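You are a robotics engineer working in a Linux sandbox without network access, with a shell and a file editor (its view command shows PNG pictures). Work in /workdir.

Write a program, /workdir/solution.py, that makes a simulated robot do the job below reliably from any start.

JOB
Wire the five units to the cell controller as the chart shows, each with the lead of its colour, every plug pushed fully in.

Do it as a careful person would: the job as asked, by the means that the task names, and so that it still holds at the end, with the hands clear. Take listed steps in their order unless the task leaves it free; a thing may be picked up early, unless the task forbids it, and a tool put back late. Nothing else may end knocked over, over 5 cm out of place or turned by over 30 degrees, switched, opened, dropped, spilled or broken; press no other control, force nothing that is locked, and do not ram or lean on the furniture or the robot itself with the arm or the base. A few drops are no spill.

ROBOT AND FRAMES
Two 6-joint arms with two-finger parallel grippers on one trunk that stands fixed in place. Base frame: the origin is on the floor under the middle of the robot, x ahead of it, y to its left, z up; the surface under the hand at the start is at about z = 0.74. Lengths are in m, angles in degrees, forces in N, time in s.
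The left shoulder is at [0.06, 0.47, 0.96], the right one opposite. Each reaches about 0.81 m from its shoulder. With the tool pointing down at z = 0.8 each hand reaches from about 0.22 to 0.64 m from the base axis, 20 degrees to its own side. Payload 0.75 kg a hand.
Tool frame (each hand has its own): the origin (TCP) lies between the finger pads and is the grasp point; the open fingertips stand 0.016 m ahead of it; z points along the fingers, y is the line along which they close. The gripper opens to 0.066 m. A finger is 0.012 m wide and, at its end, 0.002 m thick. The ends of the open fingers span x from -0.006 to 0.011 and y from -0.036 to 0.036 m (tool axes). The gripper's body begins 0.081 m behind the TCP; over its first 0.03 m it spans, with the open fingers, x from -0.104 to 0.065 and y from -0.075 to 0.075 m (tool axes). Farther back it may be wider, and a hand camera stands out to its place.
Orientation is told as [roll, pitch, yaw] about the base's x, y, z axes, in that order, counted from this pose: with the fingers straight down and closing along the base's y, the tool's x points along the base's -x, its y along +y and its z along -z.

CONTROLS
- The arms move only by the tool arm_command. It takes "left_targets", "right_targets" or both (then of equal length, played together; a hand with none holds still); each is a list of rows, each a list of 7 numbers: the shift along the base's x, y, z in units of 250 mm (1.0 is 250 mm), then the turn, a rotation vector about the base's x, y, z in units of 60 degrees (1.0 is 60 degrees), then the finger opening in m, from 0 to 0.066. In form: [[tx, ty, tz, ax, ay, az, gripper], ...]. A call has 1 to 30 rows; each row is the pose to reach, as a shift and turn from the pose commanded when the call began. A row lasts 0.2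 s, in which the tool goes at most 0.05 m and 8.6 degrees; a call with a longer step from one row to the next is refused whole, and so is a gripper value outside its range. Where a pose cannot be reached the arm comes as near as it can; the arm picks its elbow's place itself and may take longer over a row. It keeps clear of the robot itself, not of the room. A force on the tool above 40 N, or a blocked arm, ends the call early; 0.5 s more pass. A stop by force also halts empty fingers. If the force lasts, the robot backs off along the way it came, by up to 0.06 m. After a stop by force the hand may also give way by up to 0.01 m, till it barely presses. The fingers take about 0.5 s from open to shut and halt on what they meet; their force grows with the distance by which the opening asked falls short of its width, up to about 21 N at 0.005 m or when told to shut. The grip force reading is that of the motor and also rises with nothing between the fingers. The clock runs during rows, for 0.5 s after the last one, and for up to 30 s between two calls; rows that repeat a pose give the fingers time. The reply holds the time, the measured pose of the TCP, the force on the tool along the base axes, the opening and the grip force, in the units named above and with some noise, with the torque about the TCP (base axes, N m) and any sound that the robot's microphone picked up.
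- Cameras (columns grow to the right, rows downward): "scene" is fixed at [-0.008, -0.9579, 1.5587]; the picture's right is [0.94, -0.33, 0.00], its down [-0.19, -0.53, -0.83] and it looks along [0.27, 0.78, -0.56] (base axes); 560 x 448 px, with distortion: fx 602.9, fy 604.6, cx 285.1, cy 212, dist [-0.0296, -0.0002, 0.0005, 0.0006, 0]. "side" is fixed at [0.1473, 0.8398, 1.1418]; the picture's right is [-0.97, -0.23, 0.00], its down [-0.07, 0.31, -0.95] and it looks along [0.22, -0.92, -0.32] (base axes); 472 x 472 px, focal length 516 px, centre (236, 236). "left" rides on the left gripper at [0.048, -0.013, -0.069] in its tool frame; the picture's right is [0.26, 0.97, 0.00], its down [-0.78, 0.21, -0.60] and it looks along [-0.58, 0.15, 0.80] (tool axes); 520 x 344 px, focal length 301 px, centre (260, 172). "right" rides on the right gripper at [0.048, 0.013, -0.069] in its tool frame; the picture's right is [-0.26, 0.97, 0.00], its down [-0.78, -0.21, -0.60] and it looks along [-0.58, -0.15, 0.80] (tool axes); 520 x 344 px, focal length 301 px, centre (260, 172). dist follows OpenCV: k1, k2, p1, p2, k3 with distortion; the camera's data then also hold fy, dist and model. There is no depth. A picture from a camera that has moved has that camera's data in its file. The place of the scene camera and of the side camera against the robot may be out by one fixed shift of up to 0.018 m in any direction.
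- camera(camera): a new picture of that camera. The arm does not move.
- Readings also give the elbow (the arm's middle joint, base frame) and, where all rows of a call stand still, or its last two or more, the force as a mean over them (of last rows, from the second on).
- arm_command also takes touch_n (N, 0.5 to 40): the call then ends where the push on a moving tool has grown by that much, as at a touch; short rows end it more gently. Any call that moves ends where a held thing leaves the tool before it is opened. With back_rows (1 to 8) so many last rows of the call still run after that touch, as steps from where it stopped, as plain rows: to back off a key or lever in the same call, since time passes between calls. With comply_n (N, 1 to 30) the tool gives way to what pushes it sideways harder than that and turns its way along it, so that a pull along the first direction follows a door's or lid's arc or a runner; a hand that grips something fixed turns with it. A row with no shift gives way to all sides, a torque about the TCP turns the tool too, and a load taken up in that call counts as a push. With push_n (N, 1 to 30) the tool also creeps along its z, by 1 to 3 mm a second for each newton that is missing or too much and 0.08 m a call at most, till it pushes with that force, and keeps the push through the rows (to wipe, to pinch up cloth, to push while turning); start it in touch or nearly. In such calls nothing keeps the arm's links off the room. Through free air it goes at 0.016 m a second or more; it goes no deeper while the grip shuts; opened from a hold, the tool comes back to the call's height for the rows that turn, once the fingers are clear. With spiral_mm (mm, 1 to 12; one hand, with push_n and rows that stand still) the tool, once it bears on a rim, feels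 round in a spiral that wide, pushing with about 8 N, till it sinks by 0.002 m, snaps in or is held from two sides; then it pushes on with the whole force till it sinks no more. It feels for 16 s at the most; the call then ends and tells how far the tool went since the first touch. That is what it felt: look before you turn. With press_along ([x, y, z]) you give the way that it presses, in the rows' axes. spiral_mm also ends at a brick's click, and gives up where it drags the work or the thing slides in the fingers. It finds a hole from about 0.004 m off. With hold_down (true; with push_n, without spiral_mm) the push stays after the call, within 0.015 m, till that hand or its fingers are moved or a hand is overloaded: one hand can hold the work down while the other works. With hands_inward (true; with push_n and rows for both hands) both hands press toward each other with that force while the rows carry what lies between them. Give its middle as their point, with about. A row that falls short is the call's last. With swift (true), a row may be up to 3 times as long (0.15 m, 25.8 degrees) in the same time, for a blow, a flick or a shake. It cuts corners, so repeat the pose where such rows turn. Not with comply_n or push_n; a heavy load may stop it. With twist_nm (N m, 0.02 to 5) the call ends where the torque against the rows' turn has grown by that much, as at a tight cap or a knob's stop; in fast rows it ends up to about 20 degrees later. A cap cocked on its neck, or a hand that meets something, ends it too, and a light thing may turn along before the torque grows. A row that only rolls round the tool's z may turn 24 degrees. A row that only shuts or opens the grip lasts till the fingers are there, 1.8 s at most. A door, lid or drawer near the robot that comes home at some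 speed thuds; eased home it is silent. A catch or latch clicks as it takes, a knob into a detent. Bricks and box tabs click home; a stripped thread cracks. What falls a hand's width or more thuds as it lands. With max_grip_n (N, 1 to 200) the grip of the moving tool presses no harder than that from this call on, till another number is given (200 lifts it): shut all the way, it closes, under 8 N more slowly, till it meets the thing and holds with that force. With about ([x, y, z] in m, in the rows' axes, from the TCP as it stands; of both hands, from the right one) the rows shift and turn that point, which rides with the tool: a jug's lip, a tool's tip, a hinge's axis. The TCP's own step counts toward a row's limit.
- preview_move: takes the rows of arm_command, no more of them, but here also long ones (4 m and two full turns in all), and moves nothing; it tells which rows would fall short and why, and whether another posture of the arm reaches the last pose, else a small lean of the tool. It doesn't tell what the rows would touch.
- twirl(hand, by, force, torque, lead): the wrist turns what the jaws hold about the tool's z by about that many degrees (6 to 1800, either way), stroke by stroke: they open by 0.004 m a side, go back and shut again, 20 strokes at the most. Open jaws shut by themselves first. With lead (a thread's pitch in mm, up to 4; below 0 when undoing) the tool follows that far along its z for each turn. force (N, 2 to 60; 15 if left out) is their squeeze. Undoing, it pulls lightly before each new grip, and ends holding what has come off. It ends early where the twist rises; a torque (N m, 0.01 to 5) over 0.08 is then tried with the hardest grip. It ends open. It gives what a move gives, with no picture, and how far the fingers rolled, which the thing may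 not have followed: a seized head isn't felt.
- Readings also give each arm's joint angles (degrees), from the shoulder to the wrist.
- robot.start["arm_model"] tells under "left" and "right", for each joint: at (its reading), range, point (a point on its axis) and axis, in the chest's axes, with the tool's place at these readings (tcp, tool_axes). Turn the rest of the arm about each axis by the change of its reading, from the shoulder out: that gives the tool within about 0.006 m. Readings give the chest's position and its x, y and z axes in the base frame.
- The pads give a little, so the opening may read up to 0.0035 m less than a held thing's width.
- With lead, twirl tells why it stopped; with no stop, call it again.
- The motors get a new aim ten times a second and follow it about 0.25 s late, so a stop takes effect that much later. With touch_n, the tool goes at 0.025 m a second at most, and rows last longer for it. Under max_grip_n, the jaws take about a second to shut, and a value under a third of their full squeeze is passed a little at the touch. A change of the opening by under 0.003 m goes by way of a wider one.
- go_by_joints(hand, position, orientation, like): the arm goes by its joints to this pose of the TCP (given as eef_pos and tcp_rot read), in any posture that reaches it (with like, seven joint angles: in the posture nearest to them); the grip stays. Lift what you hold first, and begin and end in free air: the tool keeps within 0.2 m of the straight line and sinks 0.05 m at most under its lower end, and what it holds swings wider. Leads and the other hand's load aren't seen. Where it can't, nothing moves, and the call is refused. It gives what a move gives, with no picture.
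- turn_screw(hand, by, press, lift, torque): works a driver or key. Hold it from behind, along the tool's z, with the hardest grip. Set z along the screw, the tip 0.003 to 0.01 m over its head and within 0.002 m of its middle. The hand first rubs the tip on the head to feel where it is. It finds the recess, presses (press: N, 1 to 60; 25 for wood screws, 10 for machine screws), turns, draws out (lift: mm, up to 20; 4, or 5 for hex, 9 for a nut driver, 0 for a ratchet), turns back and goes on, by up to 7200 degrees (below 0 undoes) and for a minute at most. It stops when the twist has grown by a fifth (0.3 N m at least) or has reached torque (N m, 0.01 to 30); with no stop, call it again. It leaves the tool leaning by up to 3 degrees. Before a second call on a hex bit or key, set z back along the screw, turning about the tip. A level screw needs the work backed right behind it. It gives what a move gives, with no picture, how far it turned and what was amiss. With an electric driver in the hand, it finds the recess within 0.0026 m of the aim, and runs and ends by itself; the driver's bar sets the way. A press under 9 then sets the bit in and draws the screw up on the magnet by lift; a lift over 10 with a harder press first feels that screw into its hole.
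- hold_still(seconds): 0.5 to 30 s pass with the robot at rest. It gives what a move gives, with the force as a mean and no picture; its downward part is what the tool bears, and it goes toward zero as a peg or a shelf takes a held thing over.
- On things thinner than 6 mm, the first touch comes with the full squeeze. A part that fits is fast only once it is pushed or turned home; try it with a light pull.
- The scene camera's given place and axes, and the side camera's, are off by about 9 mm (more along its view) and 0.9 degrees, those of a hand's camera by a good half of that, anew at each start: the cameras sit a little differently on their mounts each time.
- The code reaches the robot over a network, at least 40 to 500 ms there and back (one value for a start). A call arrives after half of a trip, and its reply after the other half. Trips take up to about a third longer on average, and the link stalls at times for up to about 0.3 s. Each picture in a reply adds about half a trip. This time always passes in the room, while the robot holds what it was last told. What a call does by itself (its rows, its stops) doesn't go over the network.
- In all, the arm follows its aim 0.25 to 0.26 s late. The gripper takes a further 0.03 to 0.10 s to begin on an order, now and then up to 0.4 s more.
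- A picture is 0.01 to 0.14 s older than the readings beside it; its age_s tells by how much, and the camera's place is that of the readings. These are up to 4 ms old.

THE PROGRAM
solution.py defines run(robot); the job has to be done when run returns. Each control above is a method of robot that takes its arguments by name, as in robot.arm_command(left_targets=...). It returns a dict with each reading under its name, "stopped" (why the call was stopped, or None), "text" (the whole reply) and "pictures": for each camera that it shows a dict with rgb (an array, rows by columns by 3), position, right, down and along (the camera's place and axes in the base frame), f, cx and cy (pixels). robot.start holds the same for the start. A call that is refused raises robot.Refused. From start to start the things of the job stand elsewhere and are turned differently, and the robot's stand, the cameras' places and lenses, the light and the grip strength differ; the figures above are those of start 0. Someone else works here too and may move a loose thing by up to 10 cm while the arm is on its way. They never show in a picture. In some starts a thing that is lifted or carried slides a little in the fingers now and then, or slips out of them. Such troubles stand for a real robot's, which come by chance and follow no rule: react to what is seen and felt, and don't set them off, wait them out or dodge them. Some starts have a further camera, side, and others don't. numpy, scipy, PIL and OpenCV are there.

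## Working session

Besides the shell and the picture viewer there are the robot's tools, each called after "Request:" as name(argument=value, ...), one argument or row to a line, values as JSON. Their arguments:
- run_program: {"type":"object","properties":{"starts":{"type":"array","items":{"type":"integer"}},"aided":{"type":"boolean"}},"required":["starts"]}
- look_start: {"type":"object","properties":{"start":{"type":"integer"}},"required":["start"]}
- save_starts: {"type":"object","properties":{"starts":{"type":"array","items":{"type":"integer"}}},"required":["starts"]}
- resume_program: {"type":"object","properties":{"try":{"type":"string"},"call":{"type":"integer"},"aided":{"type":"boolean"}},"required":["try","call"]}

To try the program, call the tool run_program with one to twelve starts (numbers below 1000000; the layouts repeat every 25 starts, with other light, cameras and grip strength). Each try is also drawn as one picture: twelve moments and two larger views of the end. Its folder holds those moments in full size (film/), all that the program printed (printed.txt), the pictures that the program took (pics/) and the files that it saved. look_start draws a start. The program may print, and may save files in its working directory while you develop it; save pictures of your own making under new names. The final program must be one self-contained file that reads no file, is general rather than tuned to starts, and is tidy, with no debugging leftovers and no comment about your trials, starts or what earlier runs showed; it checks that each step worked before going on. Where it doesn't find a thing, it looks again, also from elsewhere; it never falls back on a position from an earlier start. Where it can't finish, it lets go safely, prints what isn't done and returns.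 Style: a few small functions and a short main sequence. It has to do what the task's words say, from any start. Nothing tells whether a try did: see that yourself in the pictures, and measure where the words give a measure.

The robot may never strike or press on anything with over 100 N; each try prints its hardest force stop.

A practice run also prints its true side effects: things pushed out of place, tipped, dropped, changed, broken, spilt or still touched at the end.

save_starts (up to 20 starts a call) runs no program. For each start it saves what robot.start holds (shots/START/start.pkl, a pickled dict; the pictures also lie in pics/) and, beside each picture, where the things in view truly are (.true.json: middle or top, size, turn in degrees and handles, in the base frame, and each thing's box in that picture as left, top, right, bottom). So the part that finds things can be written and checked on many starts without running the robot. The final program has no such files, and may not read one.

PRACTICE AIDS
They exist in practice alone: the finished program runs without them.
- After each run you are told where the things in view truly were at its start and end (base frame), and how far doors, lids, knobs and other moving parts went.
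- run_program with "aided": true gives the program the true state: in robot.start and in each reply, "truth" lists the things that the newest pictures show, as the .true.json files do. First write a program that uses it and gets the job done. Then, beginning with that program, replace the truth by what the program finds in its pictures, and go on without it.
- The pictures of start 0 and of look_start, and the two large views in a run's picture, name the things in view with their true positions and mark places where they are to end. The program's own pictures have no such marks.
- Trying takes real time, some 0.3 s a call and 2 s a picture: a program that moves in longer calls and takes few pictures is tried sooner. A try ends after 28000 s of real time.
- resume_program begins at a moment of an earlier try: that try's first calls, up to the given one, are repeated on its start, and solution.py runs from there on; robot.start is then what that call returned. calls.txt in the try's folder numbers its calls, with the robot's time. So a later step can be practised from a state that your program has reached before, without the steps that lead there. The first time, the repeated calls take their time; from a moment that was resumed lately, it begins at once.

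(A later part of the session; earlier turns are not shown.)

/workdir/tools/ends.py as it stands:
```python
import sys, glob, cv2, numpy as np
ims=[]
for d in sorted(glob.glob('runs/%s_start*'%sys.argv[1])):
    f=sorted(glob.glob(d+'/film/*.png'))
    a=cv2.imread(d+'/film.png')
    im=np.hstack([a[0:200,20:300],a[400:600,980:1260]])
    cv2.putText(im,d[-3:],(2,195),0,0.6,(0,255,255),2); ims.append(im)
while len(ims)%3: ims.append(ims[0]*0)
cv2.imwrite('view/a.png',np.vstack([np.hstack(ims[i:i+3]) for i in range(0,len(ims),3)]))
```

View /workdir/view/a.png

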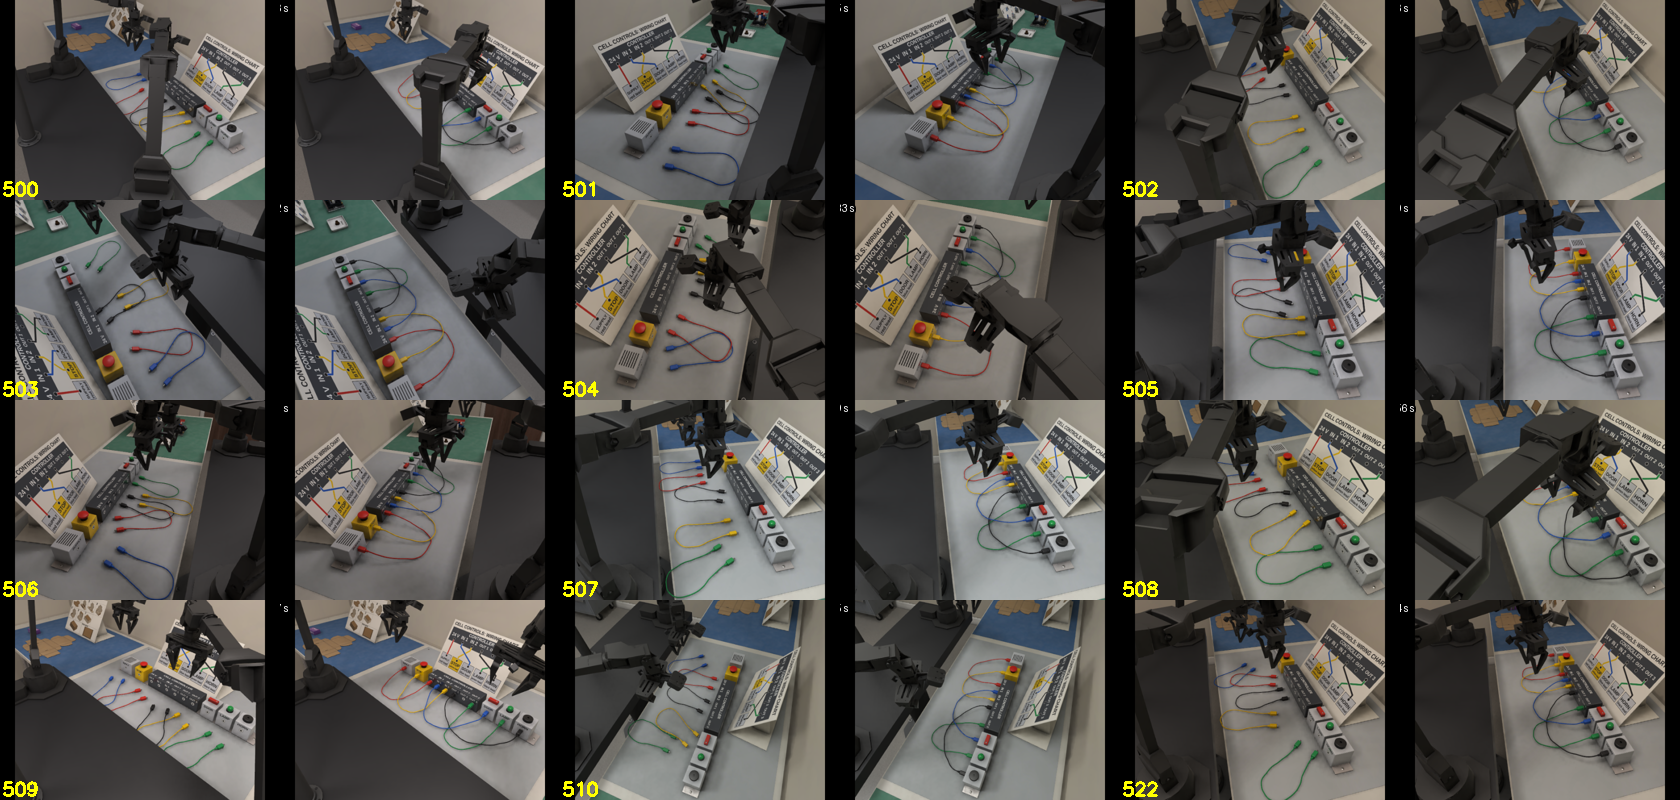

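Request:
run_program(
  starts=[511,512,513,514,515,516,517,518,519,520,521,523],
)

```text
start 511: the program ran to its end; ended at 758 s after 509 calls; force stops 1, the hardest at 40 N; side effects: none; picture: runs/041_start511/film.png
truly, at the start (base frame, m): blue lead middle [0.301, 0.22, 0.743]; blue plug middle [0.436, 0.199, 0.747], turned -114.0 degrees; blue plug middle [0.407, 0.135, 0.747], turned -114.0 degrees; red lead middle [0.379, 0.127, 0.743]; red plug middle [0.515, 0.136, 0.747], turned -101.0 degrees; red plug middle [0.502, 0.067, 0.747], turned -101.0 degrees; black lead middle [0.332, -0.12, 0.743]; black plug middle [0.461, -0.075, 0.747], turned -86.0 degrees; black plug middle [0.466, -0.145, 0.747], turned -86.0 degrees; yellow lead middle [0.379, -0.26, 0.743]; yellow plug middle [0.515, -0.251, 0.747], turned -101.0 degrees; yellow plug middle [0.501, -0.319, 0.747], turned -101.0 degrees; green lead middle [0.309, -0.401, 0.743]; green plug middle [0.436, -0.351, 0.747], turned -84.0 degrees; green plug middle [0.444, -0.421, 0.747], turned -84.0 degrees
truly, at the end (base frame, m): blue lead middle [0.415, -0.18, 0.758]; blue plug middle [0.53, -0.044, 0.782], turned -93.0 degrees; blue plug middle [0.53, -0.32, 0.781], turned -90.0 degrees; red lead middle [0.405, 0.098, 0.755]; red plug middle [0.53, 0.2, 0.781], turned -90.0 degrees; red plug middle [0.53, 0.006, 0.781], turned -92.0 degrees; black lead middle [0.425, -0.306, 0.758]; black plug middle [0.53, -0.145, 0.781], turned -90.0 degrees; black plug middle [0.53, -0.47, 0.781], turned -90.0 degrees; yellow lead middle [0.405, -0.008, 0.755]; yellow plug middle [0.53, 0.095, 0.781], turned -91.0 degrees; yellow plug middle [0.53, -0.095, 0.781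], turned -89.0 degrees; green lead middle [0.404, -0.333, 0.754]; green plug middle [0.53, -0.245, 0.781], turned -89.0 degrees; green plug middle [0.53, -0.395, 0.781], turned -90.0 degrees
truly, parts that move: brown mailer right inner wall turns from 90 (shut) to 0 (open) degrees: 0 at the start, 0 to 0 on the way, 0 at the end

start 512: the program ran to its end; ended at 881 s after 656 calls; force stops 0; side effects: none; picture: runs/041_start512/film.png
truly, at the start (base frame, m): blue lead middle [0.338, 0.42, 0.743]; blue plug middle [0.474, 0.421, 0.747], turned -105.0 degrees; blue plug middle [0.456, 0.353, 0.747], turned -105.0 degrees; red lead middle [0.304, 0.102, 0.743]; red plug middle [0.418, 0.177, 0.747], turned -72.0 degrees; red plug middle [0.44, 0.11, 0.747], turned -72.0 degrees; black lead middle [0.326, -0.015, 0.743]; black plug middle [0.447, 0.048, 0.747], turned -77.0 degrees; black plug middle [0.461, -0.019, 0.747], turned -81.0 degrees; yellow lead middle [0.306, -0.106, 0.743]; yellow plug middle [0.441, -0.118, 0.747], turned -107.0 degrees; yellow plug middle [0.418, -0.183, 0.747], turned -110.0 degrees; green lead middle [0.294, -0.26, 0.743]; green plug middle [0.428, -0.287, 0.747], turned -116.0 degrees; green plug middle [0.396, -0.35, 0.747], turned -116.0 degrees
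truly, at the end (base frame, m): blue lead middle [0.365, -0.025, 0.757]; blue plug middle [0.48, 0.105, 0.781], turned -91.0 degrees; blue plug middle [0.48, -0.17, 0.781], turned -89.0 degrees; red lead middle [0.355, 0.254, 0.756]; red plug middle [0.48, 0.35, 0.781], turned -90.0 degrees; red plug middle [0.481, 0.155, 0.782], turned -90.0 degrees; black lead middle [0.376, -0.157, 0.759]; black plug middle [0.481, 0.005, 0.782], turned -90.0 degrees; black plug middle [0.481, -0.32, 0.781], turned -90.0 degrees; yellow lead middle [0.358, 0.156, 0.755]; yellow plug middle [0.48, 0.245, 0.782], turned -90.0 degrees; yellow plug middle [0.481, 0.055, 0.781], turned -90.0 degrees; green lead middle [0.353, -0.164, 0.753]; green plug middle [0.48, -0.095, 0.781], turned -89.0 degrees; green plug middle [0.48, -0.245, 0.781], turned -89.0 degrees
truly, parts that move: brown mailer right inner wall turns from 90 (shut) to 0 (open) degrees: 0 at the start, 0 to 0 on the way, 0 at the end
A step failed: the black plug could not be gripped
A step failed: the black plug could not be gripped

start 513: the program ran to its end; ended at 1000 s after 623 calls; force stops 0; side effects: none; picture: runs/041_start513/film.png
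truly, at the start (base frame, m): blue lead middle [0.356, 0.252, 0.743]; blue plug middle [0.46, 0.339, 0.747], turned -65.0 degrees; blue plug middle [0.491, 0.276, 0.747], turned -64.0 degrees; red lead middle [0.313, 0.218, 0.743]; red plug middle [0.448, 0.203, 0.748], turned -109.0 degrees; red plug middle [0.423, 0.138, 0.747], turned -111.0 degrees; black lead middle [0.373, 0.0, 0.743]; black plug middle [0.476, 0.018, 0.747], turned -62.0 degrees; black plug middle [0.509, -0.044, 0.747], turned -62.0 degrees; yellow lead middle [0.285, -0.056, 0.743]; yellow plug middle [0.419, -0.081, 0.747], turned -115.0 degrees; yellow plug middle [0.389, -0.144, 0.747], turned -115.0 degrees; green lead middle [0.343, -0.348, 0.743]; green plug middle [0.437, -0.249, 0.747], turned -58.0 degrees; green plug middle [0.474, -0.309, 0.747], turned -58.0 degrees
truly, at the end (base frame, m): blue lead middle [0.415, -0.028, 0.758]; blue plug middle [0.531, 0.105, 0.782], turned -90.0 degrees; blue plug middle [0.53, -0.17, 0.781], turned -90.0 degrees; red lead middle [0.405, 0.247, 0.756]; red plug middle [0.53, 0.35, 0.781], turned -91.0 degrees; red plug middle [0.53, 0.155, 0.781], turned -91.0 degrees; black lead middle [0.428, -0.149, 0.761]; black plug middle [0.53, 0.004, 0.782], turned -88.0 degrees; black plug middle [0.531, -0.32, 0.782], turned -89.0 degrees; yellow lead middle [0.405, 0.145, 0.757]; yellow plug middle [0.53, 0.245, 0.781], turned -90.0 degrees; yellow plug middle [0.53, 0.056, 0.782], turned 103.0 degrees; green lead middle [0.403, -0.164, 0.754]; green plug middle [0.53, -0.095, 0.781], turned -89.0 degrees; green plug middle [0.53, -0.245, 0.781], turned -89.0 degrees
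truly, parts that move: brown mailer right inner wall turns from 90 (shut) to 0 (open) degrees: 0 at the start, 0 to 0 on the way, 0 at the end

start 514: the program ran to its end; ended at 777 s after 514 calls; force stops 1, the hardest at 40 N; side effects: none; picture: runs/041_start514/film.png
truly, at the start (base frame, m): blue lead middle [0.335, 0.186, 0.743]; blue plug middle [0.433, 0.28, 0.747], turned -61.0 degrees; blue plug middle [0.467, 0.219, 0.747], turned -61.0 degrees; red lead middle [0.269, -0.022, 0.742]; red plug middle [0.367, 0.074, 0.747], turned -60.0 degrees; red plug middle [0.401, 0.013, 0.747], turned -60.0 degrees; black lead middle [0.325, -0.16, 0.743]; black plug middle [0.423, -0.066, 0.747], turned -61.0 degrees; black plug middle [0.457, -0.127, 0.747], turned -61.0 degrees; yellow lead middle [0.363, -0.245, 0.744]; yellow plug middle [0.491, -0.195, 0.747], turned -85.0 degrees; yellow plug middle [0.496, -0.265, 0.747], turned -85.0 degrees; green lead middle [0.351, -0.411, 0.743]; green plug middle [0.479, -0.365, 0.747], turned -85.0 degrees; green plug middle [0.485, -0.435, 0.747], turned -85.0 degrees; wiring chart middle [0.728, 0.024, 0.873], turned -88.0 degrees
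truly, at the end (base frame, m): blue lead middle [0.414, -0.13, 0.757]; blue plug middle [0.53, 0.006, 0.781], turned -92.0 degrees; blue plug middle [0.53, -0.27, 0.781], turned -90.0 degrees; red lead middle [0.405, 0.159, 0.756]; red plug middle [0.53, 0.25, 0.781], turned -90.0 degrees; red plug middle [0.531, 0.055, 0.782], turned -90.0 degrees; black lead middle [0.426, -0.257, 0.76]; black plug middle [0.531, -0.095, 0.782], turned -90.0 degrees; black plug middle [0.531, -0.42, 0.782], turned -89.0 degrees; yellow lead middle [0.405, 0.041, 0.755]; yellow plug middle [0.53, 0.145, 0.781], turned -89.0 degrees; yellow plug middle [0.53, -0.045, 0.781], turned -89.0 degrees; green lead middle [0.403, -0.265, 0.753]; green plug middle [0.53, -0.195, 0.781], turned -89.0 degrees; green plug middle [0.53, -0.345, 0.781], turned -89.0 degrees

start 515: the program ran to its end; ended at 830 s after 616 calls; force stops 0; side effects: none; picture: runs/041_start515/film.png
truly, at the start (base frame, m): blue lead middle [0.335, 0.169, 0.743]; blue plug middle [0.467, 0.2, 0.747], turned -92.0 degrees; blue plug middle [0.465, 0.13, 0.747], turned -92.0 degrees; red lead middle [0.305, 0.055, 0.743]; red plug middle [0.437, 0.093, 0.747], turned -88.0 degrees; red plug middle [0.438, 0.023, 0.747], turned -91.0 degrees; black lead middle [0.306, -0.02, 0.743]; black plug middle [0.442, -0.015, 0.747], turned -103.0 degrees; black plug middle [0.426, -0.083, 0.747], turned -104.0 degrees; yellow lead middle [0.322, -0.236, 0.743]; yellow plug middle [0.456, -0.208, 0.747], turned -94.0 degrees; yellow plug middle [0.45, -0.277, 0.747], turned -99.0 degrees; green lead middle [0.298, -0.293, 0.744]; green plug middle [0.427, -0.332, 0.747], turned -121.0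 degrees; green plug middle [0.393, -0.393, 0.747], turned -121.0 degrees; wiring chart middle [0.709, -0.045, 0.873], turned -78.0 degrees
truly, at the end (base frame, m): blue lead middle [0.365, -0.186, 0.757]; blue plug middle [0.48, -0.045, 0.781], turned -89.0 degrees; blue plug middle [0.48, -0.32, 0.781], turned -90.0 degrees; red lead middle [0.357, 0.093, 0.756]; red plug middle [0.481, 0.2, 0.781], turned -90.0 degrees; red plug middle [0.48, 0.005, 0.781], turned -90.0 degrees; black lead middle [0.376, -0.307, 0.76]; black plug middle [0.481, -0.145, 0.782], turned -90.0 degrees; black plug middle [0.481, -0.47, 0.781], turned -90.0 degrees; yellow lead middle [0.355, 0.003, 0.755]; yellow plug middle [0.48, 0.095, 0.781], turned -90.0 degrees; yellow plug middle [0.48, -0.095, 0.781], turned -89.0 degrees; green lead middle [0.353, -0.329, 0.754]; green plug middle [0.48, -0.245, 0.781], turned -89.0 degrees; green plug middle [0.48, -0.395, 0.781], turned -89.0 degrees
truly, parts that move: brown mailer right inner wall turns from 90 (shut) to 0 (open) degrees: 0 at the start, 0 to 0 on the way, 0 at the end

start 516: the program ran to its end; ended at 720 s after 548 calls; force stops 0; side effects: none; picture: runs/041_start516/film.png
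truly, at the start (base frame, m): blue lead middle [0.284, 0.276, 0.743]; blue plug middle [0.419, 0.299, 0.747], turned -95.0 degrees; blue plug middle [0.412, 0.229, 0.747], turned -95.0 degrees; red lead middle [0.344, 0.149, 0.743]; red plug middle [0.481, 0.169, 0.747], turned -96.0 degrees; red plug middle [0.469, 0.1, 0.747], turned -100.0 degrees; black lead middle [0.312, 0.043, 0.744]; black plug middle [0.449, 0.026, 0.747], turned -108.0 degrees; black plug middle [0.42, -0.037, 0.747], turned -115.0 degrees; yellow lead middle [0.351, -0.12, 0.743]; yellow plug middle [0.487, -0.112, 0.747], turned -101.0 degrees; yellow plug middle [0.473, -0.18, 0.747], turned -101.0 degrees; green lead middle [0.317, -0.258, 0.743]; green plug middle [0.451, -0.231, 0.747], turned -94.0 degrees; green plug middle [0.446, -0.301, 0.747], turned -94.0 degrees
truly, at the end (base frame, m): blue lead middle [0.415, -0.074, 0.757]; blue plug middle [0.53, 0.055, 0.781], turned -90.0 degrees; blue plug middle [0.53, -0.22, 0.781], turned -90.0 degrees; red lead middle [0.405, 0.196, 0.756]; red plug middle [0.531, 0.3, 0.781], turned -90.0 degrees; red plug middle [0.53, 0.105, 0.781], turned -90.0 degrees; black lead middle [0.426, -0.207, 0.759]; black plug middle [0.531, -0.045, 0.782], turned -90.0 degrees; black plug middle [0.531, -0.37, 0.782], turned -90.0 degrees; yellow lead middle [0.405, 0.106, 0.756]; yellow plug middle [0.531, 0.195, 0.781], turned -90.0 degrees; yellow plug middle [0.53, 0.005, 0.781], turned -92.0 degrees; green lead middle [0.404, -0.233, 0.754]; green plug middle [0.53, -0.145, 0.781], turned -89.0 degrees; green plug middle [0.53, -0.295, 0.781], turned -89.0 degrees
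truly, parts that move: brown mailer right inner wall turns from 90 (shut) to 0 (open) degrees: 0 at the start, 0 to 0 on the way, 0 at the end

start 517: the program ran to its end; ended at 790 s after 563 calls; force stops 1, the hardest at 40 N; side effects: none; picture: runs/041_start517/film.png
truly, at the start (base frame, m): blue lead middle [0.358, 0.41, 0.743]; blue plug middle [0.484, 0.459, 0.747], turned -82.0 degrees; blue plug middle [0.493, 0.389, 0.747], turned -85.0 degrees; red lead middle [0.353, 0.329, 0.743]; red plug middle [0.487, 0.296, 0.747], turned -118.0 degrees; red plug middle [0.452, 0.236, 0.747], turned -119.0 degrees; black lead middle [0.377, 0.047, 0.743]; black plug middle [0.499, 0.11, 0.747], turned -78.0 degrees; black plug middle [0.513, 0.041, 0.747], turned -78.0 degrees; yellow lead middle [0.32, 0.014, 0.743]; yellow plug middle [0.455, -0.006, 0.747], turned -107.0 degrees; yellow plug middle [0.427, -0.069, 0.747], turned -115.0 degrees; green lead middle [0.345, -0.112, 0.743]; green plug middle [0.472, -0.16, 0.747], turned -125.0 degrees; green plug middle [0.431, -0.217, 0.747], turned -126.0 degrees; wiring chart middle [0.749, -0.012, 0.873], turned -98.0 degrees
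truly, at the end (base frame, m): blue lead middle [0.416, 0.023, 0.758]; blue plug middle [0.531, 0.155, 0.781], turned -133.0 degrees; blue plug middle [0.53, -0.12, 0.781], turned -89.0 degrees; red lead middle [0.405, 0.297, 0.756]; red plug middle [0.53, 0.4, 0.781], turned -90.0 degrees; red plug middle [0.53, 0.205, 0.781], turned -90.0 degrees; black lead middle [0.426, -0.106, 0.76]; black plug middle [0.531, 0.055, 0.782], turned -90.0 degrees; black plug middle [0.531, -0.27, 0.781], turned -90.0 degrees; yellow lead middle [0.405, 0.206, 0.756]; yellow plug middle [0.531, 0.295, 0.782], turned -90.0 degrees; yellow plug middle [0.531, 0.105, 0.781], turned -90.0 degrees; green lead middle [0.403, -0.128, 0.754]; green plug middle [0.53, -0.045, 0.781], turned -90.0 degrees; green plug middle [0.53, -0.195, 0.781], turned -89.0 degrees
truly, parts that move: brown mailer right inner wall turns from 90 (shut) to 0 (open) degrees: 0 at the start, 0 to 0 on the way, 0 at the end

start 518: the program ran to its end; ended at 886 s after 622 calls; force stops 0; side effects: none; picture: runs/041_start518/film.png
truly, at the start (base frame, m): blue lead middle [0.331, 0.255, 0.743]; blue plug middle [0.439, 0.338, 0.747], turned -70.0 degrees; blue plug middle [0.465, 0.272, 0.747], turned -64.0 degrees; red lead middle [0.33, 0.203, 0.743]; red plug middle [0.465, 0.182, 0.747], turned -114.0 degrees; red plug middle [0.436, 0.118, 0.747], turned -114.0 degrees; black lead middle [0.335, -0.034, 0.743]; black plug middle [0.436, 0.057, 0.747], turned -63.0 degrees; black plug middle [0.468, -0.006, 0.747], turned -61.0 degrees; yellow lead middle [0.272, -0.106, 0.743]; yellow plug middle [0.39, -0.038, 0.747], turned -75.0 degrees; yellow plug middle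 [0.409, -0.105, 0.747], turned -75.0 degrees; green lead middle [0.311, -0.368, 0.743]; green plug middle [0.422, -0.288, 0.747], turned -69.0 degrees; green plug middle [0.447, -0.354, 0.747], turned -69.0 degrees; wiring chart middle [0.711, 0.155, 0.873], turned -101.0 degrees
truly, at the end (base frame, m): blue lead middle [0.365, -0.025, 0.758]; blue plug middle [0.481, 0.105, 0.782], turned -90.0 degrees; blue plug middle [0.48, -0.17, 0.781], turned -89.0 degrees; red lead middle [0.355, 0.248, 0.757]; red plug middle [0.481, 0.35, 0.782], turned -90.0 degrees; red plug middle [0.48, 0.155, 0.782], turned -90.0 degrees; black lead middle [0.376, -0.157, 0.759]; black plug middle [0.481, 0.005, 0.782], turned -90.0 degrees; black plug middle [0.481, -0.32, 0.782], turned -90.0 degrees; yellow lead middle [0.355, 0.152, 0.764]; yellow plug middle [0.481, 0.245, 0.781], turned 26.0 degrees; yellow plug middle [0.481, 0.055, 0.781], turned -90.0 degrees; green lead middle [0.353, -0.168, 0.753]; green plug middle [0.48, -0.095, 0.781], turned -89.0 degrees; green plug middle [0.48, -0.245, 0.781], turned -89.0 degrees

start 519: the program ran to its end; ended at 945 s after 602 calls; force stops 0; side effects: none; picture: runs/041_start519/film.png
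truly, at the start (base frame, m): blue lead middle [0.335, 0.27, 0.743]; blue plug middle [0.469, 0.295, 0.747], turned -94.0 degrees; blue plug middle [0.464, 0.226, 0.747], turned -94.0 degrees; red lead middle [0.346, 0.136, 0.743]; red plug middle [0.478, 0.173, 0.747], turned -89.0 degrees; red plug middle [0.479, 0.103, 0.747], turned -89.0 degrees; black lead middle [0.376, -0.139, 0.743]; black plug middle [0.46, -0.032, 0.748], turned -54.0 degrees; black plug middle [0.503, -0.088, 0.747], turned -53.0 degrees; yellow lead middle [0.348, -0.102, 0.743]; yellow plug middle [0.474, -0.156, 0.747], turned -127.0 degrees; yellow plug middle [0.43, -0.21, 0.747], turned -131.0 degrees; green lead middle [0.273, -0.377, 0.743]; green plug middle [0.384, -0.298, 0.747], turned -69.0 degrees; green plug middle [0.408, -0.363, 0.747], turned -69.0 degrees
truly, at the end (base frame, m): blue lead middle [0.415, -0.075, 0.757]; blue plug middle [0.53, 0.055, 0.781], turned -90.0 degrees; blue plug middle [0.53, -0.22, 0.781], turned -90.0 degrees; red lead middle [0.405, 0.196, 0.757]; red plug middle [0.53, 0.3, 0.781], turned -90.0 degrees; red plug middle [0.531, 0.105, 0.782], turned -90.0 degrees; black lead middle [0.433, -0.206, 0.773]; black plug middle [0.53, -0.045, 0.781], turned 90.0 degrees; black plug middle [0.531, -0.37, 0.781], turned 90.0 degrees; yellow lead middle [0.406, 0.111, 0.756]; yellow plug middle [0.53, 0.195, 0.781], turned -90.0 degrees; yellow plug middle [0.531, 0.005, 0.781], turned -90.0 degrees; green lead middle [0.403, -0.212, 0.754]; green plug middle [0.53, -0.145, 0.781], turned -90.0 degrees; green plug middle [0.53, -0.295, 0.781], turned -90.0 degrees
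truly, parts that move: brown mailer right inner wall turns from 90 (shut) to 0 (open) degrees: 0 at the start, 0 to 0 on the way, 0 at the end

start 520: the program ran to its end; ended at 952 s after 559 calls; force stops 1, the hardest at 40 N; side effects: none; picture: runs/041_start520/film.png
truly, at the start (base frame, m): blue lead middle [0.362, 0.303, 0.743]; blue plug middle [0.499, 0.297, 0.747], turned -107.0 degrees; blue plug middle [0.476, 0.231, 0.747], turned -112.0 degrees; red lead middle [0.392, 0.189, 0.744]; red plug middle [0.521, 0.157, 0.747], turned -117.0 degrees; red plug middle [0.492, 0.094, 0.747], turned -116.0 degrees; black lead middle [0.325, 0.014, 0.743]; black plug middle [0.46, -0.009, 0.747], turned -115.0 degrees; black plug middle [0.43, -0.073, 0.747], turned -115.0 degrees; yellow lead middle [0.374, -0.132, 0.744]; yellow plug middle [0.51, -0.134, 0.747], turned -106.0 degrees; yellow plug middle [0.491, -0.201, 0.747], turned -105.0 degrees; green lead middle [0.364, -0.215, 0.743]; green plug middle [0.493, -0.257, 0.747], turned -123.0 degrees; green plug middle [0.456, -0.316, 0.747], turned -123.0 degrees; wiring chart middle [0.76, -0.11, 0.873], turned -96.0 degrees
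truly, at the end (base frame, m): blue lead middle [0.415, -0.075, 0.756]; blue plug middle [0.531, 0.055, 0.782], turned -90.0 degrees; blue plug middle [0.53, -0.22, 0.781], turned -90.0 degrees; red lead middle [0.405, 0.199, 0.757]; red plug middle [0.531, 0.3, 0.782], turned -90.0 degrees; red plug middle [0.531, 0.105, 0.782], turned -90.0 degrees; black lead middle [0.427, -0.208, 0.759]; black plug middle [0.531, -0.044, 0.782], turned -92.0 degrees; black plug middle [0.531, -0.37, 0.781], turned -90.0 degrees; yellow lead middle [0.405, 0.105, 0.756]; yellow plug middle [0.53, 0.195, 0.781], turned -90.0 degrees; yellow plug middle [0.531, 0.005, 0.782], turned -90.0 degrees; green lead middle [0.404, -0.21, 0.754]; green plug middle [0.53, -0.145, 0.781], turned -90.0 degrees; green plug middle [0.53, -0.295, 0.781], turned -89.0 degrees
truly, parts that move: brown mailer right inner wall turns from 90 (shut) to 0 (open) degrees: 0 at the start, 0 to 0 on the way, 0 at the end

start 521: the program ran to its end; ended at 898 s after 612 calls; force stops 2, the hardest at 40 N; side effects: none; picture: runs/041_start521/film.png
truly, at the start (base frame, m): blue lead middle [0.344, 0.194, 0.743]; blue plug middle [0.443, 0.288, 0.747], turned -61.0 degrees; blue plug middle [0.476, 0.226, 0.747], turned -61.0 degrees; red lead middle [0.27, 0.022, 0.743]; red plug middle [0.396, 0.059, 0.747], turned -89.0 degrees; red plug middle [0.407, -0.008, 0.747], turned -93.0 degrees; black lead middle [0.366, -0.001, 0.743]; black plug middle [0.502, 0.013, 0.747], turned -99.0 degrees; black plug middle [0.49, -0.056, 0.747], turned -98.0 degrees; yellow lead middle [0.339, -0.199, 0.743]; yellow plug middle [0.459, -0.133, 0.747], turned -76.0 degrees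; yellow plug middle [0.476, -0.201, 0.747], turned -76.0 degrees; green lead middle [0.264, -0.234, 0.743]; green plug middle [0.387, -0.291, 0.748], turned -128.0 degrees; green plug middle [0.344, -0.346, 0.747], turned -128.0 degrees; wiring chart middle [0.752, 0.026, 0.873], turned -96.0 degrees
truly, at the end (base frame, m): blue lead middle [0.415, -0.077, 0.757]; blue plug middle [0.53, 0.056, 0.782], turned -92.0 degrees; blue plug middle [0.53, -0.22, 0.781], turned -89.0 degrees; red lead middle [0.405, 0.202, 0.757]; red plug middle [0.53, 0.3, 0.782], turned -91.0 degrees; red plug middle [0.53, 0.106, 0.782], turned -92.0 degrees; black lead middle [0.427, -0.204, 0.76]; black plug middle [0.53, -0.044, 0.782], turned -92.0 degrees; black plug middle [0.53, -0.37, 0.783], turned -89.0 degrees; yellow lead middle [0.405, 0.108, 0.756]; yellow plug middle [0.53, 0.196, 0.782], turned -92.0 degrees; yellow plug middle [0.53, 0.006, 0.782], turned -94.0 degrees; green lead middle [0.403, -0.212, 0.754]; green plug middle [0.53, -0.145, 0.781], turned -89.0 degrees; green plug middle [0.53, -0.295, 0.781], turned -89.0 degrees
truly, parts that move: brown mailer right inner wall turns from 90 (shut) to 0 (open) degrees: 0 at the start, 0 to 0 on the way, 0 at the end

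start 523: the program ran to its end; ended at 893 s after 569 calls; force stops 0; side effects: none; picture: runs/041_start523/film.png
truly, at the start (base frame, m): blue lead middle [0.314, 0.199, 0.744]; blue plug middle [0.415, 0.292, 0.747], turned -61.0 degrees; blue plug middle [0.445, 0.23, 0.747], turned -64.0 degrees; red lead middle [0.29, 0.118, 0.745]; red plug middle [0.415, 0.166, 0.748], turned -82.0 degrees; red plug middle [0.428, 0.097, 0.747], turned -86.0 degrees; black lead middle [0.361, 0.106, 0.743]; black plug middle [0.497, 0.129, 0.747], turned -96.0 degrees; black plug middle [0.486, 0.06, 0.747], turned -91.0 degrees; yellow lead middle [0.298, -0.175, 0.743]; yellow plug middle [0.428, -0.134, 0.747], turned -87.0 degrees; yellow plug middle [0.431, -0.204, 0.747], turned -87.0 degrees; green lead middle [0.36, -0.274, 0.743]; green plug middle [0.502, -0.257, 0.747], turned -117.0 degrees; green plug middle [0.47, -0.319, 0.747], turned -117.0 degrees; wiring chart middle [0.724, -0.04, 0.873], turned -92.0 degrees
truly, at the end (base frame, m): blue lead middle [0.415, -0.075, 0.757]; blue plug middle [0.53, 0.055, 0.781], turned -90.0 degrees; blue plug middle [0.53, -0.22, 0.781], turned -90.0 degrees; red lead middle [0.405, 0.197, 0.756]; red plug middle [0.53, 0.3, 0.782], turned -90.0 degrees; red plug middle [0.531, 0.105, 0.782], turned -90.0 degrees; black lead middle [0.427, -0.208, 0.756]; black plug middle [0.53, -0.045, 0.781], turned -90.0 degrees; black plug middle [0.53, -0.37, 0.781], turned -90.0 degrees; yellow lead middle [0.405, 0.095, 0.757]; yellow plug middle [0.53, 0.195, 0.782], turned -91.0 degrees; yellow plug middle [0.53, 0.006, 0.782], turned -92.0 degrees; green lead middle [0.407, -0.24, 0.753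]; green plug middle [0.53, -0.145, 0.781], turned -90.0 degrees; green plug middle [0.53, -0.295, 0.781], turned -89.0 degrees
truly, parts that move: brown mailer right inner wall turns from 90 (shut) to 0 (open) degrees: 0 at the start, 0 to 0 on the way, 0 at the end
```

```bash
cd /workdir && python tools/ends.py 041 && grep . runs/041_*/printed.txt
```

```text
runs/041_start512/printed.txt:A step failed: the black plug could not be gripped
runs/041_start512/printed.txt:A step failed: the black plug could not be gripped
```

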